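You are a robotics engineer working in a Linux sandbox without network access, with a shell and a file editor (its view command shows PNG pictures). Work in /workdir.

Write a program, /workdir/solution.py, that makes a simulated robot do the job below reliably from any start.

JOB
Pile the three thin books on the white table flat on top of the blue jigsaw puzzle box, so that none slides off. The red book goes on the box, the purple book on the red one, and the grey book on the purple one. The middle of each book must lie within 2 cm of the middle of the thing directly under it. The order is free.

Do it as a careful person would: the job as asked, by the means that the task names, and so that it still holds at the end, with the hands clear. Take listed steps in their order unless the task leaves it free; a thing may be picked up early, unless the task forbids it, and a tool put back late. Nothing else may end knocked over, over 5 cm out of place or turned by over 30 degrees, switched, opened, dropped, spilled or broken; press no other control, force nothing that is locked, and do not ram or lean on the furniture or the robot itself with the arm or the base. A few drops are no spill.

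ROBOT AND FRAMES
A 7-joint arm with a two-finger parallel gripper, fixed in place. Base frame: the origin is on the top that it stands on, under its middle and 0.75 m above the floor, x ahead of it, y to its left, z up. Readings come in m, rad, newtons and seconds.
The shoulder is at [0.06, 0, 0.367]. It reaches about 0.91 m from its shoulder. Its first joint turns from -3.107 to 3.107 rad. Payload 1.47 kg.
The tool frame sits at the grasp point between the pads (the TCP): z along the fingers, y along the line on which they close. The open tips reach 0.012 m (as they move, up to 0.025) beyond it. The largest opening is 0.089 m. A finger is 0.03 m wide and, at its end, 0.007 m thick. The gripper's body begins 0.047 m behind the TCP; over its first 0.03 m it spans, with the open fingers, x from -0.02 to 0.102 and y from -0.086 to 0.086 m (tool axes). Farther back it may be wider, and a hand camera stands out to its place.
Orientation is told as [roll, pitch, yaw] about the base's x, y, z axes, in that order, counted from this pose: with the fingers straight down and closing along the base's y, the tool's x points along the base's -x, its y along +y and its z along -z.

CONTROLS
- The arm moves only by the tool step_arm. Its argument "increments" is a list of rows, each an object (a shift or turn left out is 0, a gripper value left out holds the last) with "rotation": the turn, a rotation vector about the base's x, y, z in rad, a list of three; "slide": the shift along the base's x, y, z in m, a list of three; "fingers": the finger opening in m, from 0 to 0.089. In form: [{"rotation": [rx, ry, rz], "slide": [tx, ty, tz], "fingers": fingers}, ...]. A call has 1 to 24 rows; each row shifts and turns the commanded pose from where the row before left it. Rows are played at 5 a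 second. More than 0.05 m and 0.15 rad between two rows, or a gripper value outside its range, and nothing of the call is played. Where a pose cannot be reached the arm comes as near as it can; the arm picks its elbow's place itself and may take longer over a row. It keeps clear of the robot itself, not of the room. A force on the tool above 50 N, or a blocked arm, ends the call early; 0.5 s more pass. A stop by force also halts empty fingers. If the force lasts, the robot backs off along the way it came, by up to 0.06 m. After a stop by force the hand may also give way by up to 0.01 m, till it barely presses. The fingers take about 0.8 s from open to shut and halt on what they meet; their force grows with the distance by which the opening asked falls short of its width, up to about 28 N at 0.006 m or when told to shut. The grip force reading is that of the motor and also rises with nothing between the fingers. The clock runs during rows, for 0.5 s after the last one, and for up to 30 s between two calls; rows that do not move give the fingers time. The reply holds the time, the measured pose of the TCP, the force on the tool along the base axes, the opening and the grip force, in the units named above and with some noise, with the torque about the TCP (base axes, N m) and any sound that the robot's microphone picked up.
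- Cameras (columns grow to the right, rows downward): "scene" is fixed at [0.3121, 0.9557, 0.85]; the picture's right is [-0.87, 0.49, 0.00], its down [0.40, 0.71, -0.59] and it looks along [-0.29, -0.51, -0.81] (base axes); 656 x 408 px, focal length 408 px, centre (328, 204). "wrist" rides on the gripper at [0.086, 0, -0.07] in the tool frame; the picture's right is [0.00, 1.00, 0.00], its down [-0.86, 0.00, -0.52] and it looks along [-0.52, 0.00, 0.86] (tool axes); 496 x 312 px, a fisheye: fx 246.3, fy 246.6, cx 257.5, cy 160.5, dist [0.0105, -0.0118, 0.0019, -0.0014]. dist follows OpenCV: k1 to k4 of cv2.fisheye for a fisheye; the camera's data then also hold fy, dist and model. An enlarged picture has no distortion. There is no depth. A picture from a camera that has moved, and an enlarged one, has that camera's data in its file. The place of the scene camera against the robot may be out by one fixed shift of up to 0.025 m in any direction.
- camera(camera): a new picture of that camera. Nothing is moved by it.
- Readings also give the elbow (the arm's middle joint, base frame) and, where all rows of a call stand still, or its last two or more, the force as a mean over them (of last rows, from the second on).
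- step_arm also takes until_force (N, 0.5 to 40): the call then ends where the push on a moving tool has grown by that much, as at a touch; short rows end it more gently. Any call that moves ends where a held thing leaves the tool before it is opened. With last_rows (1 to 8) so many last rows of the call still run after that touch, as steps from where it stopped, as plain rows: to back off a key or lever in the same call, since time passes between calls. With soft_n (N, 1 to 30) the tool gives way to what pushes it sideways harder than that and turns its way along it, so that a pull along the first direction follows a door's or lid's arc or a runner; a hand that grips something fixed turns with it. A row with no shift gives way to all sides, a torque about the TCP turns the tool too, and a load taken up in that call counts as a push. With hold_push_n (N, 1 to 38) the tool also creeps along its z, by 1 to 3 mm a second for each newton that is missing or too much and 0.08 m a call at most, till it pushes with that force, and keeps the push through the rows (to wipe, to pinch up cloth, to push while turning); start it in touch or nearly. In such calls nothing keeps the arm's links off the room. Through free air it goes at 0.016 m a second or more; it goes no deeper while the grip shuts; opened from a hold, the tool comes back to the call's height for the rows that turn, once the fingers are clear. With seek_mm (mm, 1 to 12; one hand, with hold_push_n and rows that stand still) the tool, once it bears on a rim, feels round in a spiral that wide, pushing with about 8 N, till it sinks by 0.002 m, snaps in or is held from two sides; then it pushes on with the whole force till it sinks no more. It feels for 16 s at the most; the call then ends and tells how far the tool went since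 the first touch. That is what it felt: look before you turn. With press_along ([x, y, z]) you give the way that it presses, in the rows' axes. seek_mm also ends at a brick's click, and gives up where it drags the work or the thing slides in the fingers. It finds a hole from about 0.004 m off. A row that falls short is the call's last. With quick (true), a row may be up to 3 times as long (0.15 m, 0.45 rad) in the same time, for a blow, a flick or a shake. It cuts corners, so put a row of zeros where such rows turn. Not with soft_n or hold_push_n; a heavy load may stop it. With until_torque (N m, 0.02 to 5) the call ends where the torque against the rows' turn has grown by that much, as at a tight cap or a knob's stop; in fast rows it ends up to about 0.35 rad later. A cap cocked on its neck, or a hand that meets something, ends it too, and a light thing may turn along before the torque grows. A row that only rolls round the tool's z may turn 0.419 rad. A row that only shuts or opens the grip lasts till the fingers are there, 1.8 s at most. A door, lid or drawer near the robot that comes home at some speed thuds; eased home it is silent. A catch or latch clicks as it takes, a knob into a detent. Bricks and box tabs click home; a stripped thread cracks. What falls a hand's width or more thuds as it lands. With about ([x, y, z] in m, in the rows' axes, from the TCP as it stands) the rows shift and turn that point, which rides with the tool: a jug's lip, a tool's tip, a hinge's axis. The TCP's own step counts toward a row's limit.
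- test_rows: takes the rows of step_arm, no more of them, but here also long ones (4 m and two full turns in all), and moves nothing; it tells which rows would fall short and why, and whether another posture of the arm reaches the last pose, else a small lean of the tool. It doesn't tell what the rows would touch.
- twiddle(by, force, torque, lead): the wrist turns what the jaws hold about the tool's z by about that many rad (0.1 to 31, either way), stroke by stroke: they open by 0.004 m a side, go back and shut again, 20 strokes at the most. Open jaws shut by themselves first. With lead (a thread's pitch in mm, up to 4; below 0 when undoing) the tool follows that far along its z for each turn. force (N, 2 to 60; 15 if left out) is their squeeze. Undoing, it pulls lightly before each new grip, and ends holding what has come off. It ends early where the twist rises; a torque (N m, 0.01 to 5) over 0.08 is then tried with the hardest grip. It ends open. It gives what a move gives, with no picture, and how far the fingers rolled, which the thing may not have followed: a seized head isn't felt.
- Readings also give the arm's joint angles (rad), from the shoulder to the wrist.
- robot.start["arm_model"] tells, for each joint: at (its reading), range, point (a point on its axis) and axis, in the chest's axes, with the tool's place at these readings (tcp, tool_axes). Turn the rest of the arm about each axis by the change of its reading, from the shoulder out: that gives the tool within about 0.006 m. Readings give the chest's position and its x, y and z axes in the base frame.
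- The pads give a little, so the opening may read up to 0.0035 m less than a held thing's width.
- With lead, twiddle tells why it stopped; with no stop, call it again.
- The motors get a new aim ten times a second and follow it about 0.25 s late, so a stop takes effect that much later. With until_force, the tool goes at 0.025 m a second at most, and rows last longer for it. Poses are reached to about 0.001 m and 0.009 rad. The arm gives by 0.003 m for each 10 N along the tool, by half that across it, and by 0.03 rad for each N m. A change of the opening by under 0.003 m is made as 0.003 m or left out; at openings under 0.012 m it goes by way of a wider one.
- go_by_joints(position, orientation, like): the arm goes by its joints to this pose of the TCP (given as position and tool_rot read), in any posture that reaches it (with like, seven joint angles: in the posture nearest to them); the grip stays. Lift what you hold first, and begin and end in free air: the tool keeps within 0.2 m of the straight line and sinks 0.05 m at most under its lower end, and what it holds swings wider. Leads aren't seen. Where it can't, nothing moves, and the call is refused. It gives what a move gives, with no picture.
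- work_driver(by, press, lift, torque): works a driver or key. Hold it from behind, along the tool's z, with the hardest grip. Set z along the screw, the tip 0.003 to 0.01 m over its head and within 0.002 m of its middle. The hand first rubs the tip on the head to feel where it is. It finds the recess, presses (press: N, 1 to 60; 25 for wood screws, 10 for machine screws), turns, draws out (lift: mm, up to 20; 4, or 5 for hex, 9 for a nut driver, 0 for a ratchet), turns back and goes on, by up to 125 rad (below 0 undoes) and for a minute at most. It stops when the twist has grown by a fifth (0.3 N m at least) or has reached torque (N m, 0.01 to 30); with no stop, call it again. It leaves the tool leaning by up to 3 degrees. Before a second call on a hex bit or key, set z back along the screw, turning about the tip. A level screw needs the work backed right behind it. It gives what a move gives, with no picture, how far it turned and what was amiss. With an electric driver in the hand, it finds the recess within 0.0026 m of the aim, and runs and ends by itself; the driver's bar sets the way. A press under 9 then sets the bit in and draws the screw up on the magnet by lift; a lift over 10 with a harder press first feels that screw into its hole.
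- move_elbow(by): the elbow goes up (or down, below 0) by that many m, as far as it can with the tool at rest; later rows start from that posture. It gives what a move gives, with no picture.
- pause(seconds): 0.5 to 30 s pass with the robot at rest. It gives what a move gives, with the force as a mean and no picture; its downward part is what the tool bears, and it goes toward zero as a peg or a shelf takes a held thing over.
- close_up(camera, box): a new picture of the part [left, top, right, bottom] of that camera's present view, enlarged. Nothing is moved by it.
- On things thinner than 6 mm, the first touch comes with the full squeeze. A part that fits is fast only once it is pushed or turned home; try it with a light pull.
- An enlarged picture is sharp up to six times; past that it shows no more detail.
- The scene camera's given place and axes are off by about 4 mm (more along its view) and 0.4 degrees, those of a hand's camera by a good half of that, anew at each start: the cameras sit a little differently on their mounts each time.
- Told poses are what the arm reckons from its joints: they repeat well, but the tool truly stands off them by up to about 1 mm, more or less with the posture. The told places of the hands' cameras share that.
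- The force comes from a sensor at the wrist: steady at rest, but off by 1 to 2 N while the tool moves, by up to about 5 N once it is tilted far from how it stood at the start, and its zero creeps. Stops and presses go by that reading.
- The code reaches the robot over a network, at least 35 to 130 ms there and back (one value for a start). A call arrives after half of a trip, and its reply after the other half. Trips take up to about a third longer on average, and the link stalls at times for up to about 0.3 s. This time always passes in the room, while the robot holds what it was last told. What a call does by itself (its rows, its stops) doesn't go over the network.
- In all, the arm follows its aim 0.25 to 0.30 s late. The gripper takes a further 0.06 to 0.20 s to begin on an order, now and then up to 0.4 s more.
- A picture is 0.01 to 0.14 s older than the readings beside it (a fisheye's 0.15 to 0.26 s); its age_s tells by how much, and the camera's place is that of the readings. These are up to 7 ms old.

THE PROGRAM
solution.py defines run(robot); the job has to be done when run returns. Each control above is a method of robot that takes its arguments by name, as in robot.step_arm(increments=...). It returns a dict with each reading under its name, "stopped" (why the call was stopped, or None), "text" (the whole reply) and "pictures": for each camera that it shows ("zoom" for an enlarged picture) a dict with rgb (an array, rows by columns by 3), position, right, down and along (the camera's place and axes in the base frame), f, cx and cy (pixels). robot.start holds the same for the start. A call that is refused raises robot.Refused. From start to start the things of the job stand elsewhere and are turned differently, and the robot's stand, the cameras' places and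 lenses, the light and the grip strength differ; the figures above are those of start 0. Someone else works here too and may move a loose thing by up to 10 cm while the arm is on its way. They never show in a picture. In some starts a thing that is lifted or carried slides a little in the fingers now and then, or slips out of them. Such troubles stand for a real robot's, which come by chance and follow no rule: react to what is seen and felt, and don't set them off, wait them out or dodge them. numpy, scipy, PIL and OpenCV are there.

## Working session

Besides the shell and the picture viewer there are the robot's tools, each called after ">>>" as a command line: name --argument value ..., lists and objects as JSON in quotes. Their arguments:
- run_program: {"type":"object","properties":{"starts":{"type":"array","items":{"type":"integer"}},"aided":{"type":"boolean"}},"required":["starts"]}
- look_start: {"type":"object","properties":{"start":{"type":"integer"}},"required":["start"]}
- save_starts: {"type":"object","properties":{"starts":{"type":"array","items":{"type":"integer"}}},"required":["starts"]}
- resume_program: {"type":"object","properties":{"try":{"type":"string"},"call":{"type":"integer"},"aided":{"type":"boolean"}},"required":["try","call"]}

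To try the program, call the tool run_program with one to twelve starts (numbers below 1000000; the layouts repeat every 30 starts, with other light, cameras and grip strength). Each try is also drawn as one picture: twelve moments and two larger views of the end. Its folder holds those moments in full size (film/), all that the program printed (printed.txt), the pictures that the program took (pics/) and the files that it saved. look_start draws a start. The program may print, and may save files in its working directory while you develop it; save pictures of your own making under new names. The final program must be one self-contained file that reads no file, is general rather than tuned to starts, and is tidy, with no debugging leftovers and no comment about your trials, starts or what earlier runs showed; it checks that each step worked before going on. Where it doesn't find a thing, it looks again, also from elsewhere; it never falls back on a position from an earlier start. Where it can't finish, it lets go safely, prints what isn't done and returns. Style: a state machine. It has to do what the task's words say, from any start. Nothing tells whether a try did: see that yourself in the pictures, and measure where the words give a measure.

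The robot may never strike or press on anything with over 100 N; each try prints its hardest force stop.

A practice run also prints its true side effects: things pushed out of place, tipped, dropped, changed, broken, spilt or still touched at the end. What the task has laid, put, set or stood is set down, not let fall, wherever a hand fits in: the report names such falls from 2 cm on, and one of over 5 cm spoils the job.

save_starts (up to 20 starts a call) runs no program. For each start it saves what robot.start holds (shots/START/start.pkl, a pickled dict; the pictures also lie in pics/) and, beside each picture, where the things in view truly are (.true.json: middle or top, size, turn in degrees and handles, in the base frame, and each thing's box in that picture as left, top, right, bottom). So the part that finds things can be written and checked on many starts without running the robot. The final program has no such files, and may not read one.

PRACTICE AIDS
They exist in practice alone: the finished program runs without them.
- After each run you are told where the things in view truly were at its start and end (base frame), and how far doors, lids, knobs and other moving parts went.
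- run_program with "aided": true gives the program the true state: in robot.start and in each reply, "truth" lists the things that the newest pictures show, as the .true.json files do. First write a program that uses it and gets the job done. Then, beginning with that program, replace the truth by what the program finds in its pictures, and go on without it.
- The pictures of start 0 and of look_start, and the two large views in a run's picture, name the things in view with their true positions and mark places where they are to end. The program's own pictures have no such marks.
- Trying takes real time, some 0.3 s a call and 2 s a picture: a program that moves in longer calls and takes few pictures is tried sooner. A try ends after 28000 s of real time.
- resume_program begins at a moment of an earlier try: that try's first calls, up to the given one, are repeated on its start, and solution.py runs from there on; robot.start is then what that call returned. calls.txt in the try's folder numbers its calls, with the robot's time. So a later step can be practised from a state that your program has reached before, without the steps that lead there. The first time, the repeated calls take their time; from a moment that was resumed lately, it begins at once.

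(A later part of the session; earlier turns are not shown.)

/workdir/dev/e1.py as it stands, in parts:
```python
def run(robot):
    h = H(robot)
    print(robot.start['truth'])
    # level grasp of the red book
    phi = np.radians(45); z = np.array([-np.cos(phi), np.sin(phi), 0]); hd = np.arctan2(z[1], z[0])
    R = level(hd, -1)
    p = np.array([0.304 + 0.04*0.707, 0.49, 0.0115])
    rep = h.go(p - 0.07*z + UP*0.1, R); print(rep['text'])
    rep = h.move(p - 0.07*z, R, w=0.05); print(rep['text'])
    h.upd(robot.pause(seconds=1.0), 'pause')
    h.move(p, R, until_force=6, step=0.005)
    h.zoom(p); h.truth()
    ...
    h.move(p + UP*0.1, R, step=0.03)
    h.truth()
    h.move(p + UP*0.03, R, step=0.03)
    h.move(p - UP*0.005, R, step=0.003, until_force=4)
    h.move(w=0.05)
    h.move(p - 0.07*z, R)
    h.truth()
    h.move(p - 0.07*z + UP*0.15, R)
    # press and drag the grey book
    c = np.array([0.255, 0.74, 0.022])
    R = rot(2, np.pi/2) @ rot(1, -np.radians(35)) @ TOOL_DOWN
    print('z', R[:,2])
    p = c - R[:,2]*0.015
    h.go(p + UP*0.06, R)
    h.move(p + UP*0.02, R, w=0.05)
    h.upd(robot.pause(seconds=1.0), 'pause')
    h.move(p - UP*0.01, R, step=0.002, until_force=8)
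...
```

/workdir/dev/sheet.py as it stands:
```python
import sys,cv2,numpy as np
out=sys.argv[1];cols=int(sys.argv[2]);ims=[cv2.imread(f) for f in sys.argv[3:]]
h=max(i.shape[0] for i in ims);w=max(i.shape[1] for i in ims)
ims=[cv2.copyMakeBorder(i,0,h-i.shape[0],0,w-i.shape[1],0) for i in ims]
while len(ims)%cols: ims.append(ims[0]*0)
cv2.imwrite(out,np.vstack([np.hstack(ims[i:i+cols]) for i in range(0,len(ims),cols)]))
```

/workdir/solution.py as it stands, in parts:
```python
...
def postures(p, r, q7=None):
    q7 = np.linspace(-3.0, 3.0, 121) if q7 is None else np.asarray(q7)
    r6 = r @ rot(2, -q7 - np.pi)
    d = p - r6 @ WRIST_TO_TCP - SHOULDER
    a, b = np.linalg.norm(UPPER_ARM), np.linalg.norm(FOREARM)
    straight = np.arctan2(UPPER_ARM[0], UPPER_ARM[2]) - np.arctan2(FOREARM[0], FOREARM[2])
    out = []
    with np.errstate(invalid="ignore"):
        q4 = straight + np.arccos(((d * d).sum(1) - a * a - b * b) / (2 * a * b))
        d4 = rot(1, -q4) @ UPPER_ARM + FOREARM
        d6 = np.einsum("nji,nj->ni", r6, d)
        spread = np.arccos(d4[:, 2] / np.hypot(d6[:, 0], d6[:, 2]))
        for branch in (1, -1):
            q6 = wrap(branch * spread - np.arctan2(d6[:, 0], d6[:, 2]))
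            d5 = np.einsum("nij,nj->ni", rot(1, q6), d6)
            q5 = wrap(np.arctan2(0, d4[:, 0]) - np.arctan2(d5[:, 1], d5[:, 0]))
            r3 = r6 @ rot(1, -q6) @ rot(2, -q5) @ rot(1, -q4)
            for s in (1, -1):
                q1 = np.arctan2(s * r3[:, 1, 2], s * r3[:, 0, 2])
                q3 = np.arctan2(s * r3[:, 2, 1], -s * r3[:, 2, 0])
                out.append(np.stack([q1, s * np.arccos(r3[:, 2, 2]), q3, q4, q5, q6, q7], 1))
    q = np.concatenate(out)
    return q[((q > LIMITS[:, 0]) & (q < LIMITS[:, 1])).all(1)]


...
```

>>> run_program --starts '[23]'

```text
start 23: the program ran to its end; ended at 121 s after 88 calls; force stops 0; side effects: none; picture: runs/005_start23/film.png
truly, at the start (base frame, m): book mountain roads middle [0.467, 0.241, 0.012], turned 135.0 degrees; box of jigsaw puzzle middle [0.472, 0.663, 0.03], turned 157.0 degrees; book garden stories middle [0.29, 0.064, 0.012], turned 135.0 degrees; book desert cooking middle [0.647, 0.421, 0.011], turned 135.0 degrees; lid middle [0.056, 0.792, 0.159], turned 45.0 degrees; white sample tile middle [-0.092, 0.658, 0.02], turned -48.0 degrees; white sample tile middle [-0.092, 0.658, 0.012], turned -47.0 degrees; paint can middle [0.056, 0.792, 0.079], turned 45.0 degrees; white sample tile middle [-0.092, 0.658, 0.004], turned -42.0 degrees; green sample tile middle [-0.184, 0.566, 0.02], turned -47.0 degrees; green sample tile middle [-0.184, 0.566, 0.012], turned -42.0 degrees; green sample tile middle [-0.184, 0.566, 0.004], turned -47.0 degrees
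truly, at the end (base frame, m): book mountain roads middle [0.467, 0.241, 0.012], turned 135.0 degrees; box of jigsaw puzzle middle [0.472, 0.663, 0.03], turned 157.0 degrees; book garden stories middle [0.29, 0.064, 0.012], turned 135.0 degrees; book desert cooking middle [0.647, 0.421, 0.011], turned 135.0 degrees; lid middle [0.056, 0.792, 0.159], turned 45.0 degrees; white sample tile middle [-0.092, 0.658, 0.02], turned -48.0 degrees; white sample tile middle [-0.092, 0.658, 0.012], turned -47.0 degrees; white sample tile middle [-0.092, 0.658, 0.004], turned -42.0 degrees; paint can middle [0.056, 0.792, 0.079], turned 45.0 degrees; green sample tile middle [-0.184, 0.566, 0.02], turned -47.0 degrees; green sample tile middle [-0.184, 0.566, 0.012], turned -42.0 degrees; green sample tile middle [-0.184, 0.566, 0.004], turned -47.0 degrees
5, 0.0441] rot [1.222, -0.002, 1.309] F [-0.3, -0.9, 3.7] M [-0.21, -0.22, 0.06] w 0.0228 0.0 q [0.93, 0.98, -0.01, 1.8, 1.1, 1.39, 1.91]   []
move t=110.5 p [0.1488, 0.4496, 0.0999] rot [1.223, -0.002, 1.309] F [0.0, 0.0, -0.5] M [0.0, 0.09, 0.06] w 0.0232 0.1 q [0.92, 0.82, -0.01, 1.89, 1.08, 1.42, 1.97]   []
move t=111.6 p [0.1501, 0.45, 0.0953] rot [0.96, 0.002, 1.306] F [0.0, 0.1, -0.4] M [-0.01, 0.06, 0.07] w 0.0232 0.0 q [1.05, 0.67, -0.05, 2.02, 1.05, 1.18, 2.04]   []
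move t=117.0 p [0.1501, 0.4503, 0.0306] rot [0.96, 0.0, 1.307] F [-0.1, 0.0, 1.9] M [-0.03, 0.08, 0.06] w 0.0228 0.1 q [1.05, 0.85, -0.04, 1.93, 1.09, 1.13, 1.95] STOP stopped in row 19: the force on the tool changed by as much as was asked; the commanded pose now lies on the row's line, as far along as the tool got []
move t=117.8 p [0.1503, 0.4502, 0.0303] rot [0.96, 0.0, 1.307] F [0.1, -0.2, 2.1] M [-0.03, 0.08, 0.08] w 0.0228 0.1 q [1.05, 0.85, -0.04, 1.92, 1.09, 1.13, 1.95]   []
move t=119.0 p [0.1496, 0.4496, 0.1] rot [0.958, 0.0, 1.306] F [0.0, 0.5, 0.1] M [-0.05, 0.01, 0.09] w 0.0232 0.0 q [1.05, 0.65, -0.05, 2.02, 1.05, 1.18, 2.05]   []
move t=120.9 p [0.1496, 0.4499, 0.2301] rot [1.571, 0.0, 1.305] F [-0.4, 0.0, -0.2] M [-0.02, 0.04, 0.07] w 0.0232 0.1 q [0.8, 0.72, 0.04, 1.89, 1.14, 1.79, 2.06]   []
RES (-1, 0.023, -4, 0.0659, 0.0658, [0.0, -1.2, 3.6], [-0.18, -0.09, 0.06])
RES (-1, 0.023, 0, 0.0631, 0.063, [0.1, -1.0, 3.1], [-0.13, -0.07, 0.03])
RES (-1, 0.023, 5, 0.0588, 0.0589, [0.1, -0.8, 2.6], [-0.15, -0.1, 0.08])
RES (-1, 0.023, 10, 0.0543, 0.0543, [0.6, -0.7, 3.2], [-0.14, -0.17, 0.08])
RES (-1, 0.023, 20, 0.044, 0.0438, [0.6, -0.7, 2.7], [-0.13, -0.18, 0.04])
RES (-1, 0.023, 35, 0.0309, 0.0308, [1.1, -0.6, 2.6], [-0.03, 0.06, 0.05])
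RES (-1, 0.035, 0, 0.0678, 0.0676, [0.6, -0.5, 3.2], [-0.15, -0.18, 0.09])
RES (-1, 0.035, 10, 0.0588, 0.0586, [0.1, -0.6, 2.9], [-0.14, -0.11, 0.1])
RES (-1, 0.05, 0, 0.0735, 0.0733, [-0.4, -0.8, 3.2], [-0.17, -0.13, 0.05])
RES (-1, 0.05, 10, 0.064, 0.0639, [-0.2, -1.1, 3.2], [-0.14, -0.16, 0.02])
RES (1, 0.023, -4, 0.0658, 0.0656, [0.2, -1.1, 3.7], [-0.1, -0.08, 0.08])
RES (1, 0.023, 0, 0.0629, 0.063, [0.6, -0.6, 1.9], [-0.09, -0.09, 0.07])
RES (1, 0.023, 5, 0.0591, 0.0592, [-0.2, -0.8, 2.1], [-0.08, -0.08, 0.05])
RES (1, 0.023, 10, 0.0546, 0.0547, [0.1, -0.4, 2.0], [-0.08, -0.08, 0.06])
RES (1, 0.023, 20, 0.0442, 0.0441, [-0.3, -0.9, 3.7], [-0.21, -0.22, 0.06])
RES (1, 0.023, 35, 0.0306, 0.0303, [0.1, -0.2, 2.1], [-0.03, 0.08, 0.08])
```

```bash
cd /workdir; d=$(ls -d runs/*_start23|tail -1); grep -E '^(go|like)' $d/printed.txt; python3 dev/sheet.py dev/a.png 2 $d/pics/*zoom.png
```

```text
like [ 0.91  0.73 -0.09  1.88  1.19  1.85 -1.1 ]
go t=2.1 p [0.1498, 0.45, 0.2296] rot [-1.569, 0.003, -1.831] F [-0.3, 0.4, -0.2] M [-0.02, 0.06, 0.11] w 0.0888 0.1 q [0.89, 0.73, -0.06, 1.88, 1.18, 1.84, -1.1]   []
like [ 0.87  0.72 -0.04  1.88  1.17  1.83  2.05]
go t=76.6 p [0.15, 0.4496, 0.2304] rot [1.569, -0.002, 1.307] F [0.3, 0.3, -0.2] M [-0.01, 0.05, 0.12] w 0.05 0.0 q [0.85, 0.72, -0.02, 1.88, 1.16, 1.81, 2.05]   []
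```

View /workdir/dev/a.png

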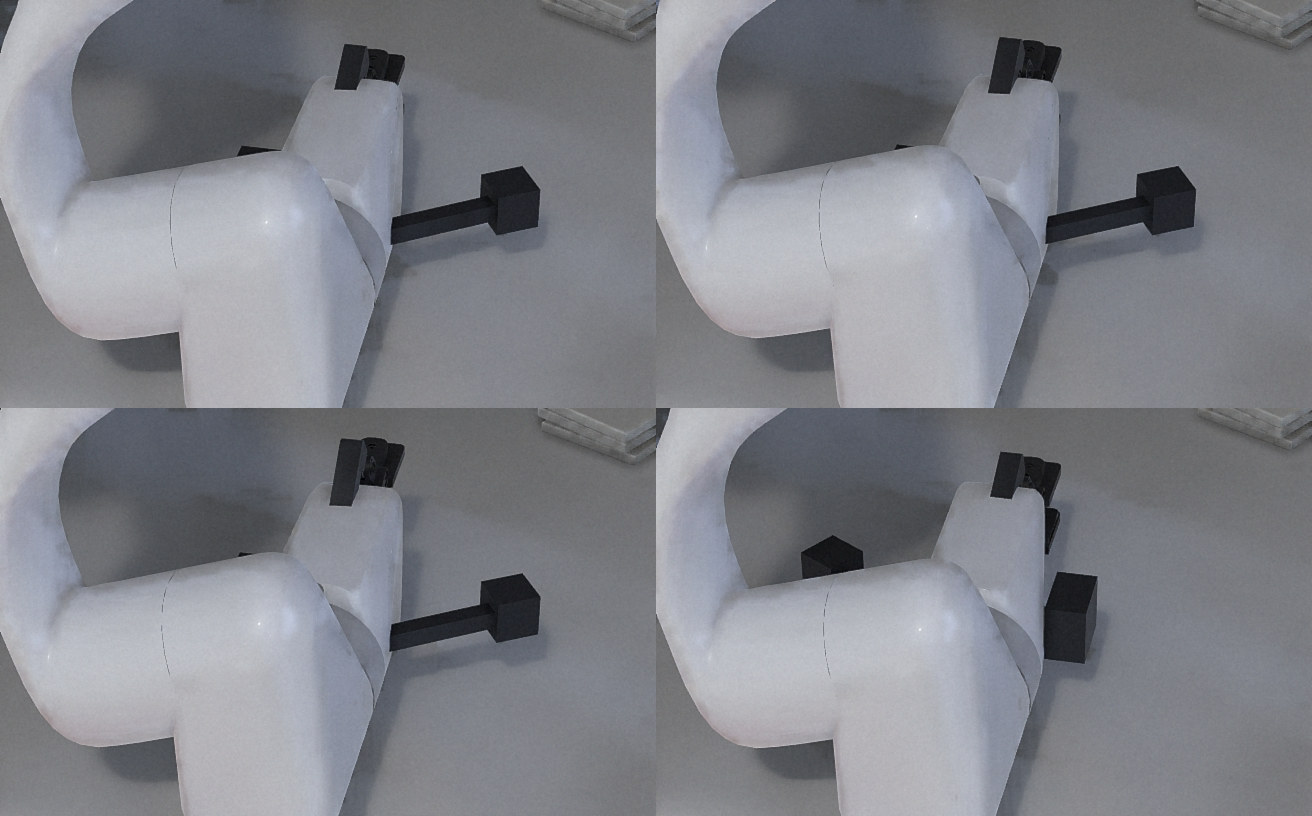

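```bash
cd /workdir
cat > dev/bev.py <<'E'
import pickle,cv2,numpy as np
def bev(s,z,x0,x1,y0,y1,res=0.002):
    c=pickle.load(open(f'shots/{s}/start.pkl','rb'))['pictures']['scene']
    X,Y=np.meshgrid(np.arange(x0,x1,res),np.arange(y1,y0,-res))
    d=np.stack([X,Y,X*0+z],-1)-c['position'];a=d@c['along']
    im=cv2.remap(c['rgb'][:,:,::-1],(c['cx']+c['f']*(d@c['right'])/a).astype('f4'),(c['cy']+c['f']*(d@c['down'])/a).astype('f4'),cv2.INTER_CUBIC)
    im=np.clip((im/255.)**0.6*255,0,255).astype('u1')
    for x in np.arange(np.ceil(x0*10),x1*10)/10:
        u=int((x-x0)/res);cv2.line(im,(u,0),(u,9999),(0,200,0),1);cv2.putText(im,'%.1f'%x,(u,12),0,.4,(0,255,255))
    for y in np.arange(np.ceil(y0*10),y1*10)/10:
        v=int((y1-y)/res);cv2.line(im,(0,v),(9999,v),(0,200,0),1);cv2.putText(im,'%.1f'%y,(0,v),0,.4,(0,255,255))
    cv2.putText(im,f'{s} z={z}',(40,40),0,.7,(0,0,255),2)
    return im
a=[bev(s,0.1,-.35,.3,-.3,.35,.001) for s in (0,11,12)]
b=[bev(0,0,-.7,.6,-.25,1.15),bev(34,0,-.35,.95,-.8,.6),bev(39,0,-.5,.8,-.2,1.2)]
cv2.imwrite('dev/a.png',np.vstack([np.hstack([i[:650,:650] for i in a]),np.hstack([i[:700,:650] for i in b])]))
E
python3 dev/bev.py
```

```text
(no output)
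```

View /workdir/dev/a.png

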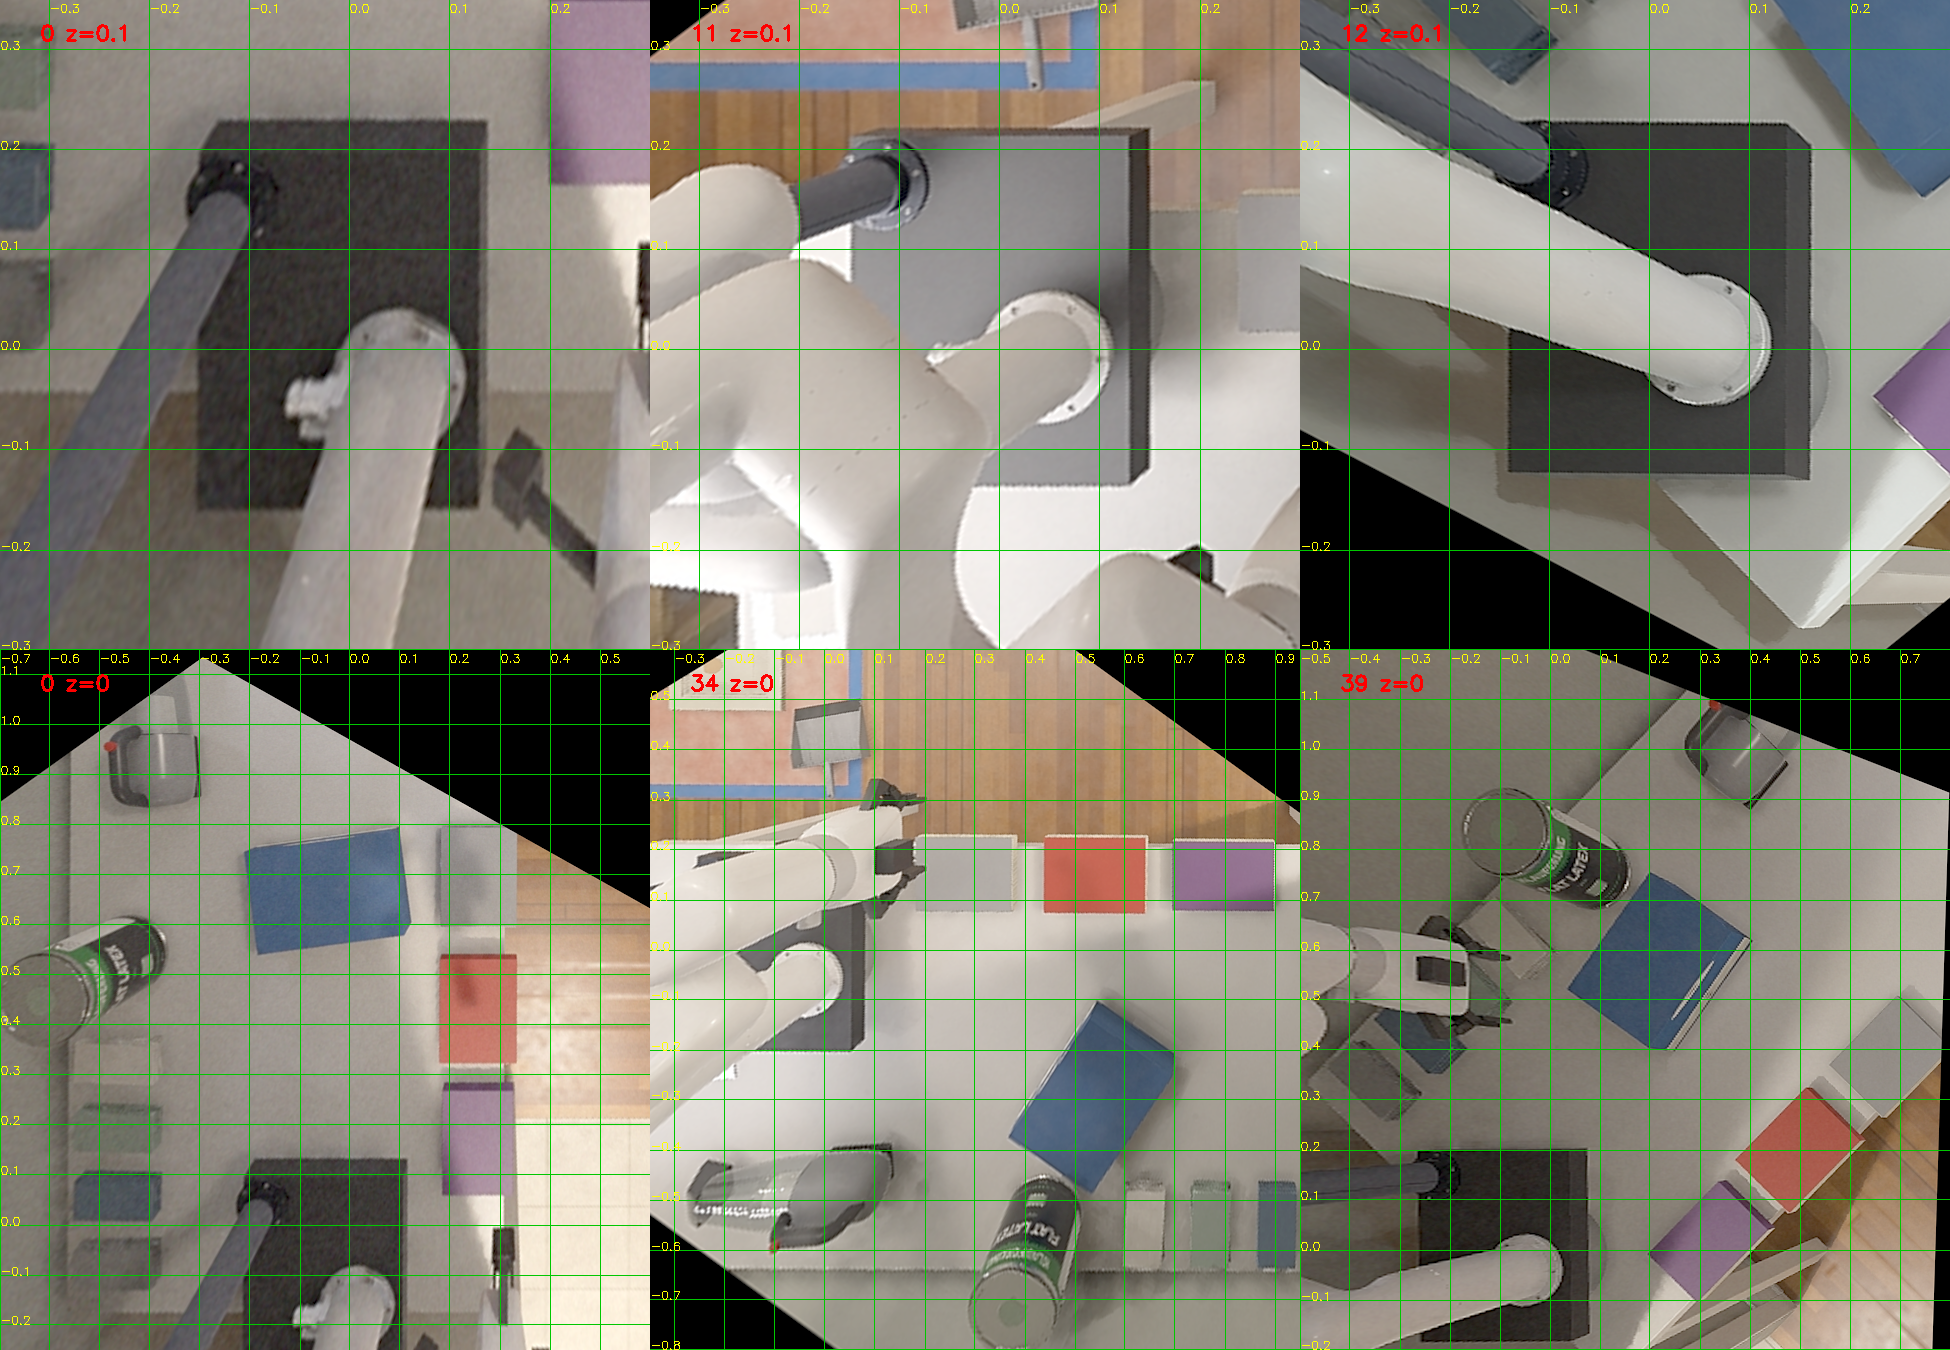

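```bash
cd /workdir; mkdir -p src
cat > src/10_model.py <<'E'
"""Pile three books on the jigsaw box: red, then purple, then grey.

A book is too wide to be gripped from above. So each one is slid, under the fingertips, until it juts
out over the table's edge, taken there with a level hand, laid on the pile with the gripped strip
jutting out, and slid to the middle. A state machine runs these steps and checks each of them.
"""
import copy
import itertools

import cv2
import numpy as np
from scipy.ndimage import gaussian_filter1d, maximum_filter
from scipy.spatial.transform import Rotation

# ---------------------------------------------------------------- geometry

UP = np.array([0.0, 0.0, 1.0])
TOOL_DOWN = np.diag([-1.0, 1.0, -1.0])


def rot(axis, angle):
    """Rotation matrices about the x (0), y (1) or z (2) axis."""
    angle = np.asarray(angle, float)
    i, j = (axis + 1) % 3, (axis + 2) % 3
    r = np.zeros(angle.shape + (3, 3))
    r[..., axis, axis] = 1
    r[..., i, i] = r[..., j, j] = np.cos(angle)
    r[..., j, i] = np.sin(angle)
    r[..., i, j] = -np.sin(angle)
    return r


def wrap(angle, period=2 * np.pi):
    return (angle + period / 2) % period - period / 2


def direction(angle):
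    return np.array([np.cos(angle), np.sin(angle), 0.0])


def bearing(v):
    return np.arctan2(v[1], v[0])


def flat_distance(a, b):
    return float(np.hypot(a[0] - b[0], a[1] - b[1]))


def turn_between(r_from, r_to):
    return Rotation.from_matrix(r_to @ r_from.T).as_rotvec()


def turned(vector):
    return Rotation.from_rotvec(vector).as_matrix()


def level_hand(heading, side):
    """Tool axes with level fingers that close vertically; side 1 has the camera on their left."""
    return rot(2, heading) @ np.array([[0, 0, 1.0], [side, 0, 0], [0, side, 0]])


def hanging_hand(heading, lean):
    """Tool axes with the fingers down, leaning out along a heading, and the camera on that side."""
    return rot(2, heading) @ rot(1, -lean) @ np.diag([1.0, -1.0, -1.0])


class Block:
    """A cuboid; its axes are its length, width and height."""

    def __init__(self, centre, size, yaw=0.0):
        self.centre = np.array(centre, float)
        self.half = np.array(size, float) / 2
        self.axes = rot(2, yaw)

    @property
    def yaw(self):
        return bearing(self.axes[:, 0])

    @property
    def top(self):
        return self.centre[2] + self.half[2]

    def posed(self, centre, axes):
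        other = copy.copy(self)
        other.centre, other.axes = np.array(centre, float), axes
        return other

    def local(self, points):
        return (points - self.centre) @ self.axes

    def grid(self, xs, ys, zs):
        """Points given as fractions of the half sizes."""
        return self.centre + (np.array(list(itertools.product(xs, ys, zs))) * self.half) @ self.axes.T

    def distance(self, points):
        d = np.abs(self.local(points)) - self.half
        return np.linalg.norm(np.maximum(d, 0), axis=-1) + np.minimum(d.max(-1), 0)

    def inset(self, points):
        """How far points lie inside the outline, seen from above."""
        return (self.half[:2] - np.abs(self.local(points)[..., :2])).min(-1)

    def hides(self, eye, points, grow):
        start, ray = self.local(eye), (points - eye) @ self.axes + 1e-9
        a, b = (-self.half - grow - start) / ray, (self.half + grow - start) / ray
        near, far = np.minimum(a, b).max(-1), np.maximum(a, b).min(-1)
        return (near < far) & (near < 1) & (far > 0)


class Thing(Block):
    """A book or the box. Its hue is the bearing of (log R/G, log B/G), or None for grey."""

    def __init__(self, name, size, hue):
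        super().__init__([0, 0, size[2] / 2], size)
        self.name, self.hue = name, hue

    def lying(self, xy, yaw, floor):
        return self.posed([xy[0], xy[1], floor + self.half[2]], rot(2, yaw))


BOX = Thing("jigsaw box", (0.27, 0.19, 0.06), np.radians(150))
BOOKS = (Thing("red book", (0.2, 0.148, 0.023), np.radians(-6)),
         Thing("purple book", (0.2, 0.136, 0.023), np.radians(55)),
         Thing("grey book", (0.19, 0.146, 0.022), None))

# ---------------------------------------------------------------- the arm

SHOULDER = np.array([0.06, 0.0, 0.367])
UPPER_ARM = np.array([0.0525, 0.0, 0.293])
FOREARM = np.array([-0.0775, 0.0, 0.3425])
WRIST_TO_TCP = np.array([-0.076, 0.0, 0.2468])
JOINT_LIMITS = np.array([[-2.9, 2.9], [-1.9, 1.9], [-2.9, 2.9], [0.6, 3.0],
                         [-2.9, 2.9], [-1.5, 2.95], [-2.9, 2.9]])
HAND_CAMERA = np.array([0.086, 0.0, -0.07])
OPEN = 0.089
LINK_BALLS = {
    "upper": [(0, 0, 0, 0.07), (-0.045, 0, -0.08, 0.06), (0, 0.06, 0, 0.06)],
    "elbow": [(-0.07, 0.04, 0.06, 0.06), (-0.0775, 0, 0.13, 0.055)],
    "fore": [(0, 0, -0.16, 0.05), (0, -0.05, -0.11, 0.04), (0, -0.08, -0.055, 0.04), (0, -0.075, 0, 0.05),
             (0, -0.03, 0, 0.047)],
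    "wrist": [(0, 0.005, 0, 0.05), (-0.04, 0, 0.02, 0.05), (-0.076, 0, -0.005, 0.047), (-0.076, 0, 0.04, 0.044)],
}


def forward(q):
    """Origin and axes of the links and the tool, for one posture or many."""
    q = np.asarray(q, float)
    r3 = rot(2, q[..., 0]) @ rot(1, q[..., 1]) @ rot(2, q[..., 2])
    r4 = r3 @ rot(1, q[..., 3])
    r5 = r4 @ rot(2, q[..., 4])
    r6 = r5 @ rot(1, q[..., 5])
    elbow = SHOULDER + r3 @ UPPER_ARM
    wrist = elbow + r4 @ FOREARM
    return {"upper": (elbow, r3), "elbow": (elbow, r4), "fore": (wrist, r5), "wrist": (wrist, r6),
            "tool": (wrist + r6 @ WRIST_TO_TCP, r6 @ rot(2, q[..., 6] + np.pi))}


def postures(position, axes):
    """Elbow-up postures that reach a tool pose, solved in closed form for many angles of joint 7."""
    q7 = np.linspace(-2.85, 2.85, 191)
    r6 = axes @ rot(2, -q7 - np.pi)
    reach = position - r6 @ WRIST_TO_TCP - SHOULDER
    a, b = np.linalg.norm(UPPER_ARM), np.linalg.norm(FOREARM)
    straight = np.arctan2(UPPER_ARM[0], UPPER_ARM[2]) - np.arctan2(FOREARM[0], FOREARM[2])
    found = []
    with np.errstate(invalid="ignore"):
        q4 = straight + np.arccos(((reach ** 2).sum(1) - a * a - b * b) / (2 * a * b))
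        in4 = rot(1, -q4) @ UPPER_ARM + FOREARM
        in6 = np.einsum("nji,nj->ni", r6, reach)
        spread = np.arccos(in4[:, 2] / np.hypot(in6[:, 0], in6[:, 2]))
        for branch in (1, -1):
            q6 = wrap(branch * spread - np.arctan2(in6[:, 0], in6[:, 2]))
            in5 = np.einsum("nij,nj->ni", rot(1, q6), in6)
            q5 = wrap(np.arctan2(0, in4[:, 0]) - np.arctan2(in5[:, 1], in5[:, 0]))
            r3 = r6 @ rot(1, -q6) @ rot(2, -q5) @ rot(1, -q4)
            for s in (1, -1):
                q1 = np.arctan2(s * r3[:, 1, 2], s * r3[:, 0, 2])
                q3 = np.arctan2(s * r3[:, 2, 1], -s * r3[:, 2, 0])
                found.append(np.stack([q1, s * np.arccos(r3[:, 2, 2]), q3, q4, q5, q6, q7], 1))
    q = np.concatenate(found)
    return q[((q > JOINT_LIMITS[:, 0]) & (q < JOINT_LIMITS[:, 1])).all(1) & (np.abs(q[:, 2]) < 1.5)]


def fingertip(opening):
    """How far the tips reach beyond the TCP."""
    return np.sqrt(0.055 ** 2 - (opening / 2 - 0.009) ** 2) - 0.03


def hand_balls(opening):
    """Balls (x, y, z, radius) that make up the hand, in tool axes; the twelve of the pads come first."""
    tip, pad, knuckle = fingertip(opening), opening / 2, 0.0545 + 0.37 * opening
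    balls = [(x, s * (pad + 0.0035), tip - back, 0.0035)
             for s in (1, -1) for x in (0.0125, -0.0125) for back in (0.0025, 0.019, 0.035)]
    for s in (1, -1):
        balls += [(0, s * (pad + 0.007), tip - 0.016, 0.007), (0, s * (pad + 0.009), tip - 0.033, 0.009),
                  (0, s * (pad + 0.018), tip - 0.054, 0.017), (0, s * (knuckle - 0.009), -0.047, 0.009),
                  (0, s * (knuckle - 0.014), -0.066, 0.011), (0, s * 0.031, -0.069, 0.023),
                  (0, s * 0.022, -0.098, 0.031), (0, s * 0.012, -0.128, 0.039)]
    balls += [(0, 0, -0.069, 0.023), (0, 0, -0.165, 0.042), (0, -0.045, -0.163, 0.014),
              (0.09, 0, -0.076, 0.021), (0.058, 0, -0.098, 0.014), (-0.052, 0, -0.095, 0.03)]
    return np.array(balls)


def placed_balls(origin, axes, balls):
    balls = np.asarray(balls, float)
    return origin[..., None, :] + balls[:, :3] @ np.swapaxes(axes, -1, -2), balls[:, 3]


def link_balls(q):
    frames = forward(q)
    parts = [placed_balls(*frames[name], balls) for name, balls in LINK_BALLS.items()]
    return np.concatenate([c for c, _ in parts], -2), np.concatenate([r for _, r in parts])

E
cat > dev/ov.py <<'E'
import sys,json,pickle,re
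exec(open('src/10_model.py').read())
def draw(im,c,q,w):
    cs,rs=link_balls(q);c2,r2=placed_balls(*forward(q)['tool'],hand_balls(w))
    for p,r in zip(np.r_[cs,c2],np.r_[rs,r2]):
        d=p-c['position'];a=d@c['along']
        cv2.circle(im,(int(c['cx']+c['f']*d@c['right']/a),int(c['cy']+c['f']*d@c['down']/a)),int(c['f']*r/a),(0,255,0),1)
    return im
ims=[]
for s in (9,11,5):
    d=pickle.load(open(f'shots/{s}/start.pkl','rb'));c=d['pictures']['scene']
    ims.append(draw(c['rgb'][:,:,::-1].copy(),c,d['joint angles'],0.089))
for f,q,w in (('runs/004_start31/pics/007_zoom',[0.22,1.5,0.35,1.21,0.94,1.52,-1.02],.05),('runs/004_start31/pics/016_zoom',[0.27,1.38,0.42,1.41,1.01,1.38,-1.05],.023),('runs/004_start30/pics/016_zoom',[0.33,1.28,0.22,1.52,1.13,1.52,-1.17],.023)):
    c={k:np.array(v) for k,v in json.load(open(f+'.json')).items()}
    ims.append(draw(cv2.imread(f+'.png'),c,q,w))
cv2.imwrite('dev/a.png',np.vstack([np.hstack(ims[:3]),np.hstack(ims[3:])]))
E
python3 dev/ov.py
```

```text
(no output)
```

View /workdir/dev/a.png

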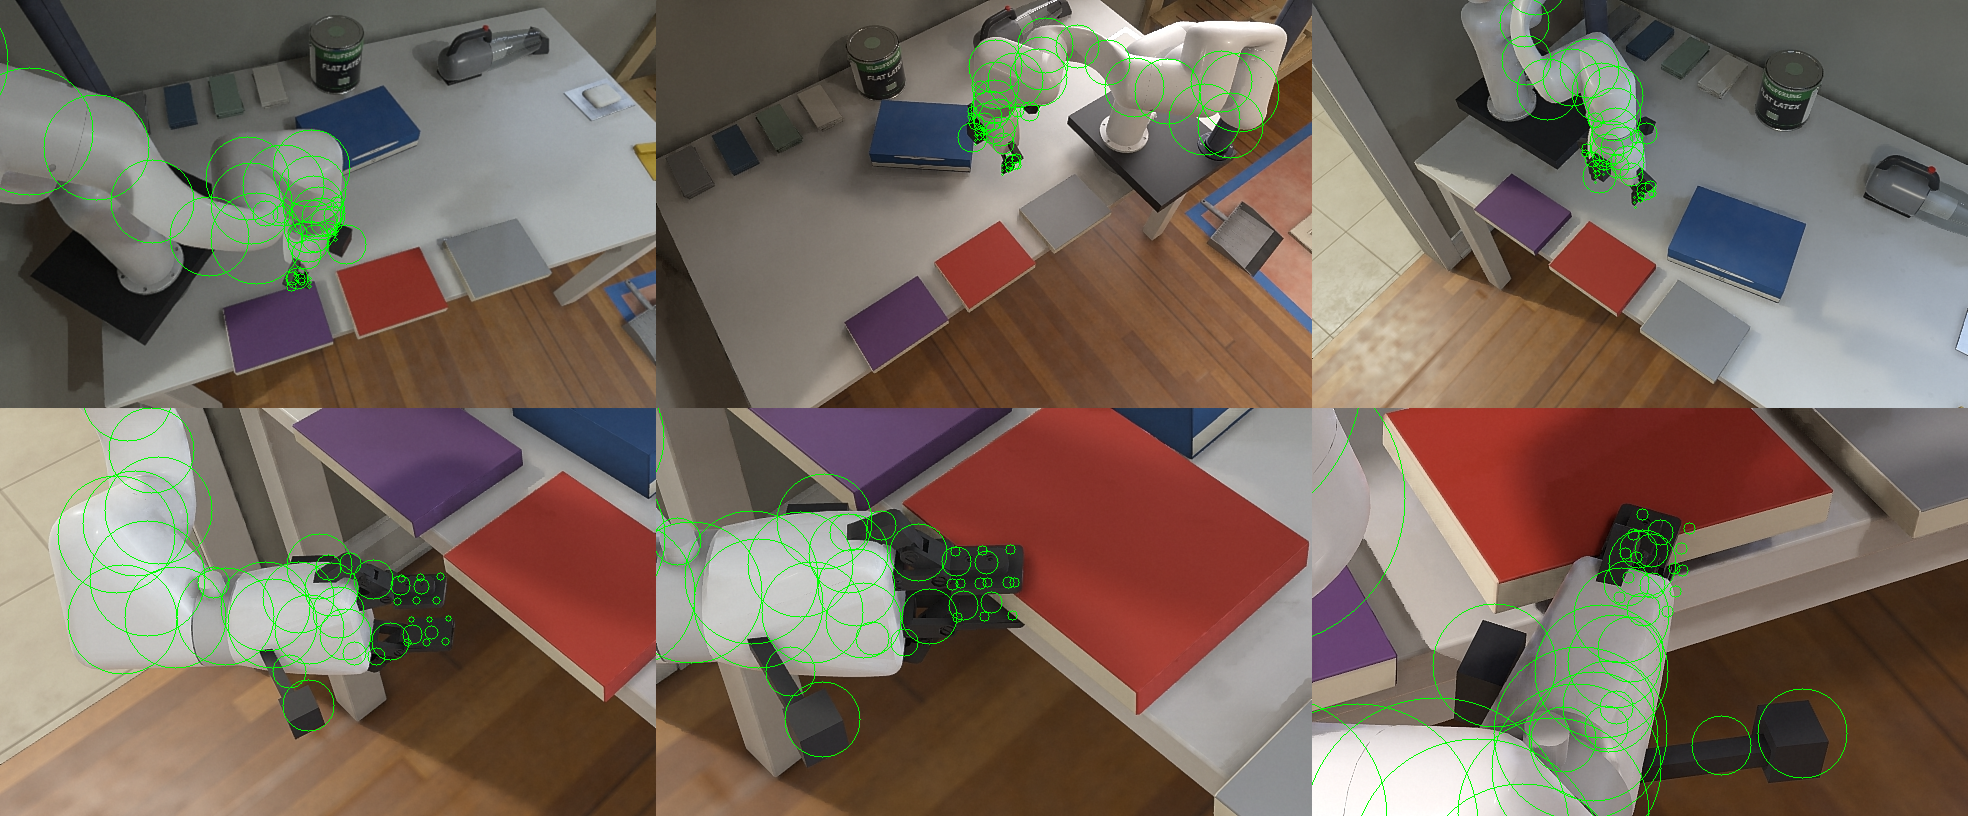

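```bash
cd /workdir; python3 - <<'E'
s=open('src/10_model.py').read()
s=s.replace('''[(0, 0.005, 0, 0.05), (-0.04, 0, 0.02, 0.05), (-0.076, 0, -0.005, 0.047), (-0.076, 0, 0.04, 0.044)]''','''[(0, 0.005, 0, 0.053), (-0.04, 0, 0.02, 0.05), (-0.076, 0, -0.018, 0.048), (-0.076, 0, 0.04, 0.044)]''')
open('src/10_model.py','w').write(s)
E
cat > src/30_vision.py <<'E'
# ---------------------------------------------------------------- vision


class View:
    """A picture, with its camera and the parts of the robot that stand in the way."""

    def __init__(self, picture, reading, shift=0.0):
        self.eye = np.array(picture["position"], float) + shift
        self.axes = np.array([picture["right"], picture["down"], picture["along"]], float).T
        self.focal = np.array([picture["f"], picture.get("fy", picture["f"])])
        self.middle = np.array([picture["cx"], picture["cy"]]) - 0.5
        self.fisheye = picture.get("dist") if picture.get("model") == "fisheye" else None
        self.image = np.log(cv2.GaussianBlur(np.asarray(picture["rgb"], np.float32), (0, 0), 0.6) + 6)
        q = np.array(reading["joint angles"])
        parts = (link_balls(q), placed_balls(*forward(q)["tool"], hand_balls(reading["gripper_width"])))
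        centres, radii = (np.concatenate(column) for column in zip(*parts))
        radii = np.maximum(radii + 0.004, 0.012)
        apart = np.linalg.norm(centres - self.eye, axis=1) > radii + 0.025
        self.balls = centres[apart] - self.eye, radii[apart]

    def project(self, points):
        """Pixels of the points, and whether they lie in the picture."""
        d = (points - self.eye) @ self.axes
        off_axis = np.arctan2(np.hypot(d[..., 0], d[..., 1]), d[..., 2])
        if self.fisheye is None:
            plane = d[..., :2] / np.maximum(d[..., 2:], 1e-6)
        else:
            radius = off_axis * np.polyval([*self.fisheye[::-1], 1], off_axis ** 2)
            plane = d[..., :2] * (radius / (np.hypot(d[..., 0], d[..., 1]) + 1e-9))[..., None]
        pixels = self.middle + self.focal * plane
        inside = (pixels > 1).all(-1) & (pixels < np.array(self.image.shape[1::-1]) - 2).all(-1)
        return pixels, inside & (off_axis < 0.98)

    def colours(self, points):
        """Log colours at the points, which come in two or more dimensions."""
        pixels = np.clip(self.project(points)[0], -9, 9999).astype(np.float32)
        rows = pixels.reshape(-1, pixels.shape[-2], 2)
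        colours = cv2.remap(self.image, rows, None, cv2.INTER_LINEAR, borderMode=cv2.BORDER_REPLICATE)
        return colours.reshape(points.shape)

    def sees(self, points, blocks):
        seen = self.project(points)[1]
        rays = (points[seen] - self.eye).astype(np.float32)
        length = np.linalg.norm(rays, axis=1, keepdims=True)
        centres, radii = self.balls
        along = (rays / length) @ centres.T.astype(np.float32)
        hidden = ((along > np.sqrt((centres ** 2).sum(1) - radii ** 2)) & (along < length)).any(1)
        for block in blocks:
            hidden |= block.hides(self.eye, points[seen], np.array([0.002, 0.002, -0.002]))
        seen[seen] = ~hidden
        return seen

E
cat > dev/data.py <<'E'
import json,pickle,glob
for f in sorted(glob.glob('src/[1-3]*.py')): exec(compile(open(f).read(),f,'exec'))
np.set_printoptions(precision=3,suppress=True,linewidth=200)
NAMES={'box of jigsaw puzzle':BOX,'book mountain roads':BOOKS[0],'book garden stories':BOOKS[1],'book desert cooking':BOOKS[2]}
def load(s):
    d=pickle.load(open(f'shots/{s}/start.pkl','rb'));T={}
    for t in json.load(open(f'shots/{s}/pics/000_scene.true.json'))['things']:
        if t['name'] in NAMES:
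            m=NAMES[t['name']];T[m.name]=m.lying(t['centre'],np.radians(t['yaw']+(0 if m is BOX else 90)),0)
    return d,T
E
cat > dev/col.py <<'E'
exec(open('dev/data.py').read())
R={}
for s in range(40):
    d,T=load(s)
    for cam in('scene','wrist'):
        v=View(d['pictures'][cam],d)
        g=np.linspace(-.6,.6,7)
        P={n:t.grid(g,g,[1]) for n,t in T.items()}
        r=T['red book'];n=r.axes[:,1]*np.sign(r.axes[:,1]@(r.centre-T['jigsaw box'].centre))
        P['table']=P['grey book']*[1,1,0]-n*0.14;P['wood']=np.r_[P['red book'],P['grey book']]+n*0.35-UP*0.3
        for k,p in P.items():
            ok=v.sees(p,[t for n,t in T.items() if n!=k])
            if ok.sum()<8: continue
            c=v.colours(p[None])[0][ok];a=c[:,0]-c[:,1];b=c[:,2]-c[:,1]
            a,b=np.median(a),np.median(b)
            R.setdefault((k,cam),[]).append((a,b,np.degrees(np.arctan2(b,a)),np.hypot(a,b),np.exp(np.median(c[:,1]))))
for k in sorted(R):
    a=np.array(R[k]);print(k,len(a),'min',a.min(0),'med',np.median(a,0),'max',a.max(0))
E
python3 dev/col.py
```

```text
('grey book', 'scene') 40 min [  -0.083   -0.075 -123.087    0.007  101.864] med [  0.021   0.012  33.545   0.047 129.419] max [  0.098   0.085 163.012   0.123 169.865]
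('grey book', 'wrist') 34 min [ -0.053  -0.052 -91.871   0.005 107.124] med [  0.018   0.008  23.924   0.039 140.412] max [  0.06    0.063 136.372   0.078 215.249]
('jigsaw box', 'scene') 40 min [ -0.476   0.31  125.489   0.405  38.69 ] med [ -0.354   0.398 132.006   0.538  61.877] max [ -0.247   0.481 137.532   0.677  84.718]
('jigsaw box', 'wrist') 22 min [ -0.431   0.302 124.85    0.412  38.537] med [ -0.324   0.378 130.904   0.503  70.53 ] max [ -0.24    0.461 136.523   0.631  94.682]
('purple book', 'scene') 40 min [ 0.144  0.128 27.604  0.222 49.767] med [ 0.31   0.365 48.508  0.501 72.992] max [  0.48    0.483  67.332   0.635 105.108]
('purple book', 'wrist') 31 min [ 0.206  0.151 29.471  0.306 63.718] med [ 0.287  0.34  49.608  0.458 80.658] max [  0.394   0.433  60.79    0.549 132.851]
('red book', 'scene') 40 min [  0.609  -0.284 -15.52    0.616  45.02 ] med [  0.926  -0.194 -11.844   0.941  62.244] max [ 1.068 -0.06  -4.923  1.103 81.472]
('red book', 'wrist') 34 min [  0.673  -0.254 -14.686   0.678  50.596] med [  0.855  -0.168 -10.783   0.87   66.292] max [  1.013  -0.029  -2.314   1.044 110.447]
('table', 'scene') 40 min [  -0.061   -0.104 -135.55     0.011  131.746] med [  0.031  -0.022 -38.019   0.044 170.12 ] max [  0.104   0.039 177.358   0.135 222.712]
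('table', 'wrist') 33 min [ -0.032  -0.066 -82.244   0.015 139.19 ] med [  0.026  -0.012 -31.117   0.04  182.494] max [  0.073   0.039 154.496   0.09  252.169]
('wood', 'scene') 19 min [  0.086  -0.451 -51.966   0.107  75.874] med [  0.31   -0.302 -44.494   0.429  96.77 ] max [  0.438  -0.065 -37.045   0.627 149.184]
('wood', 'wrist') 33 min [  0.009  -0.46  -56.565   0.017  69.464] med [  0.311  -0.33  -45.526   0.472 103.711] max [  0.407  -0.014 -37.652   0.604 244.142]
```

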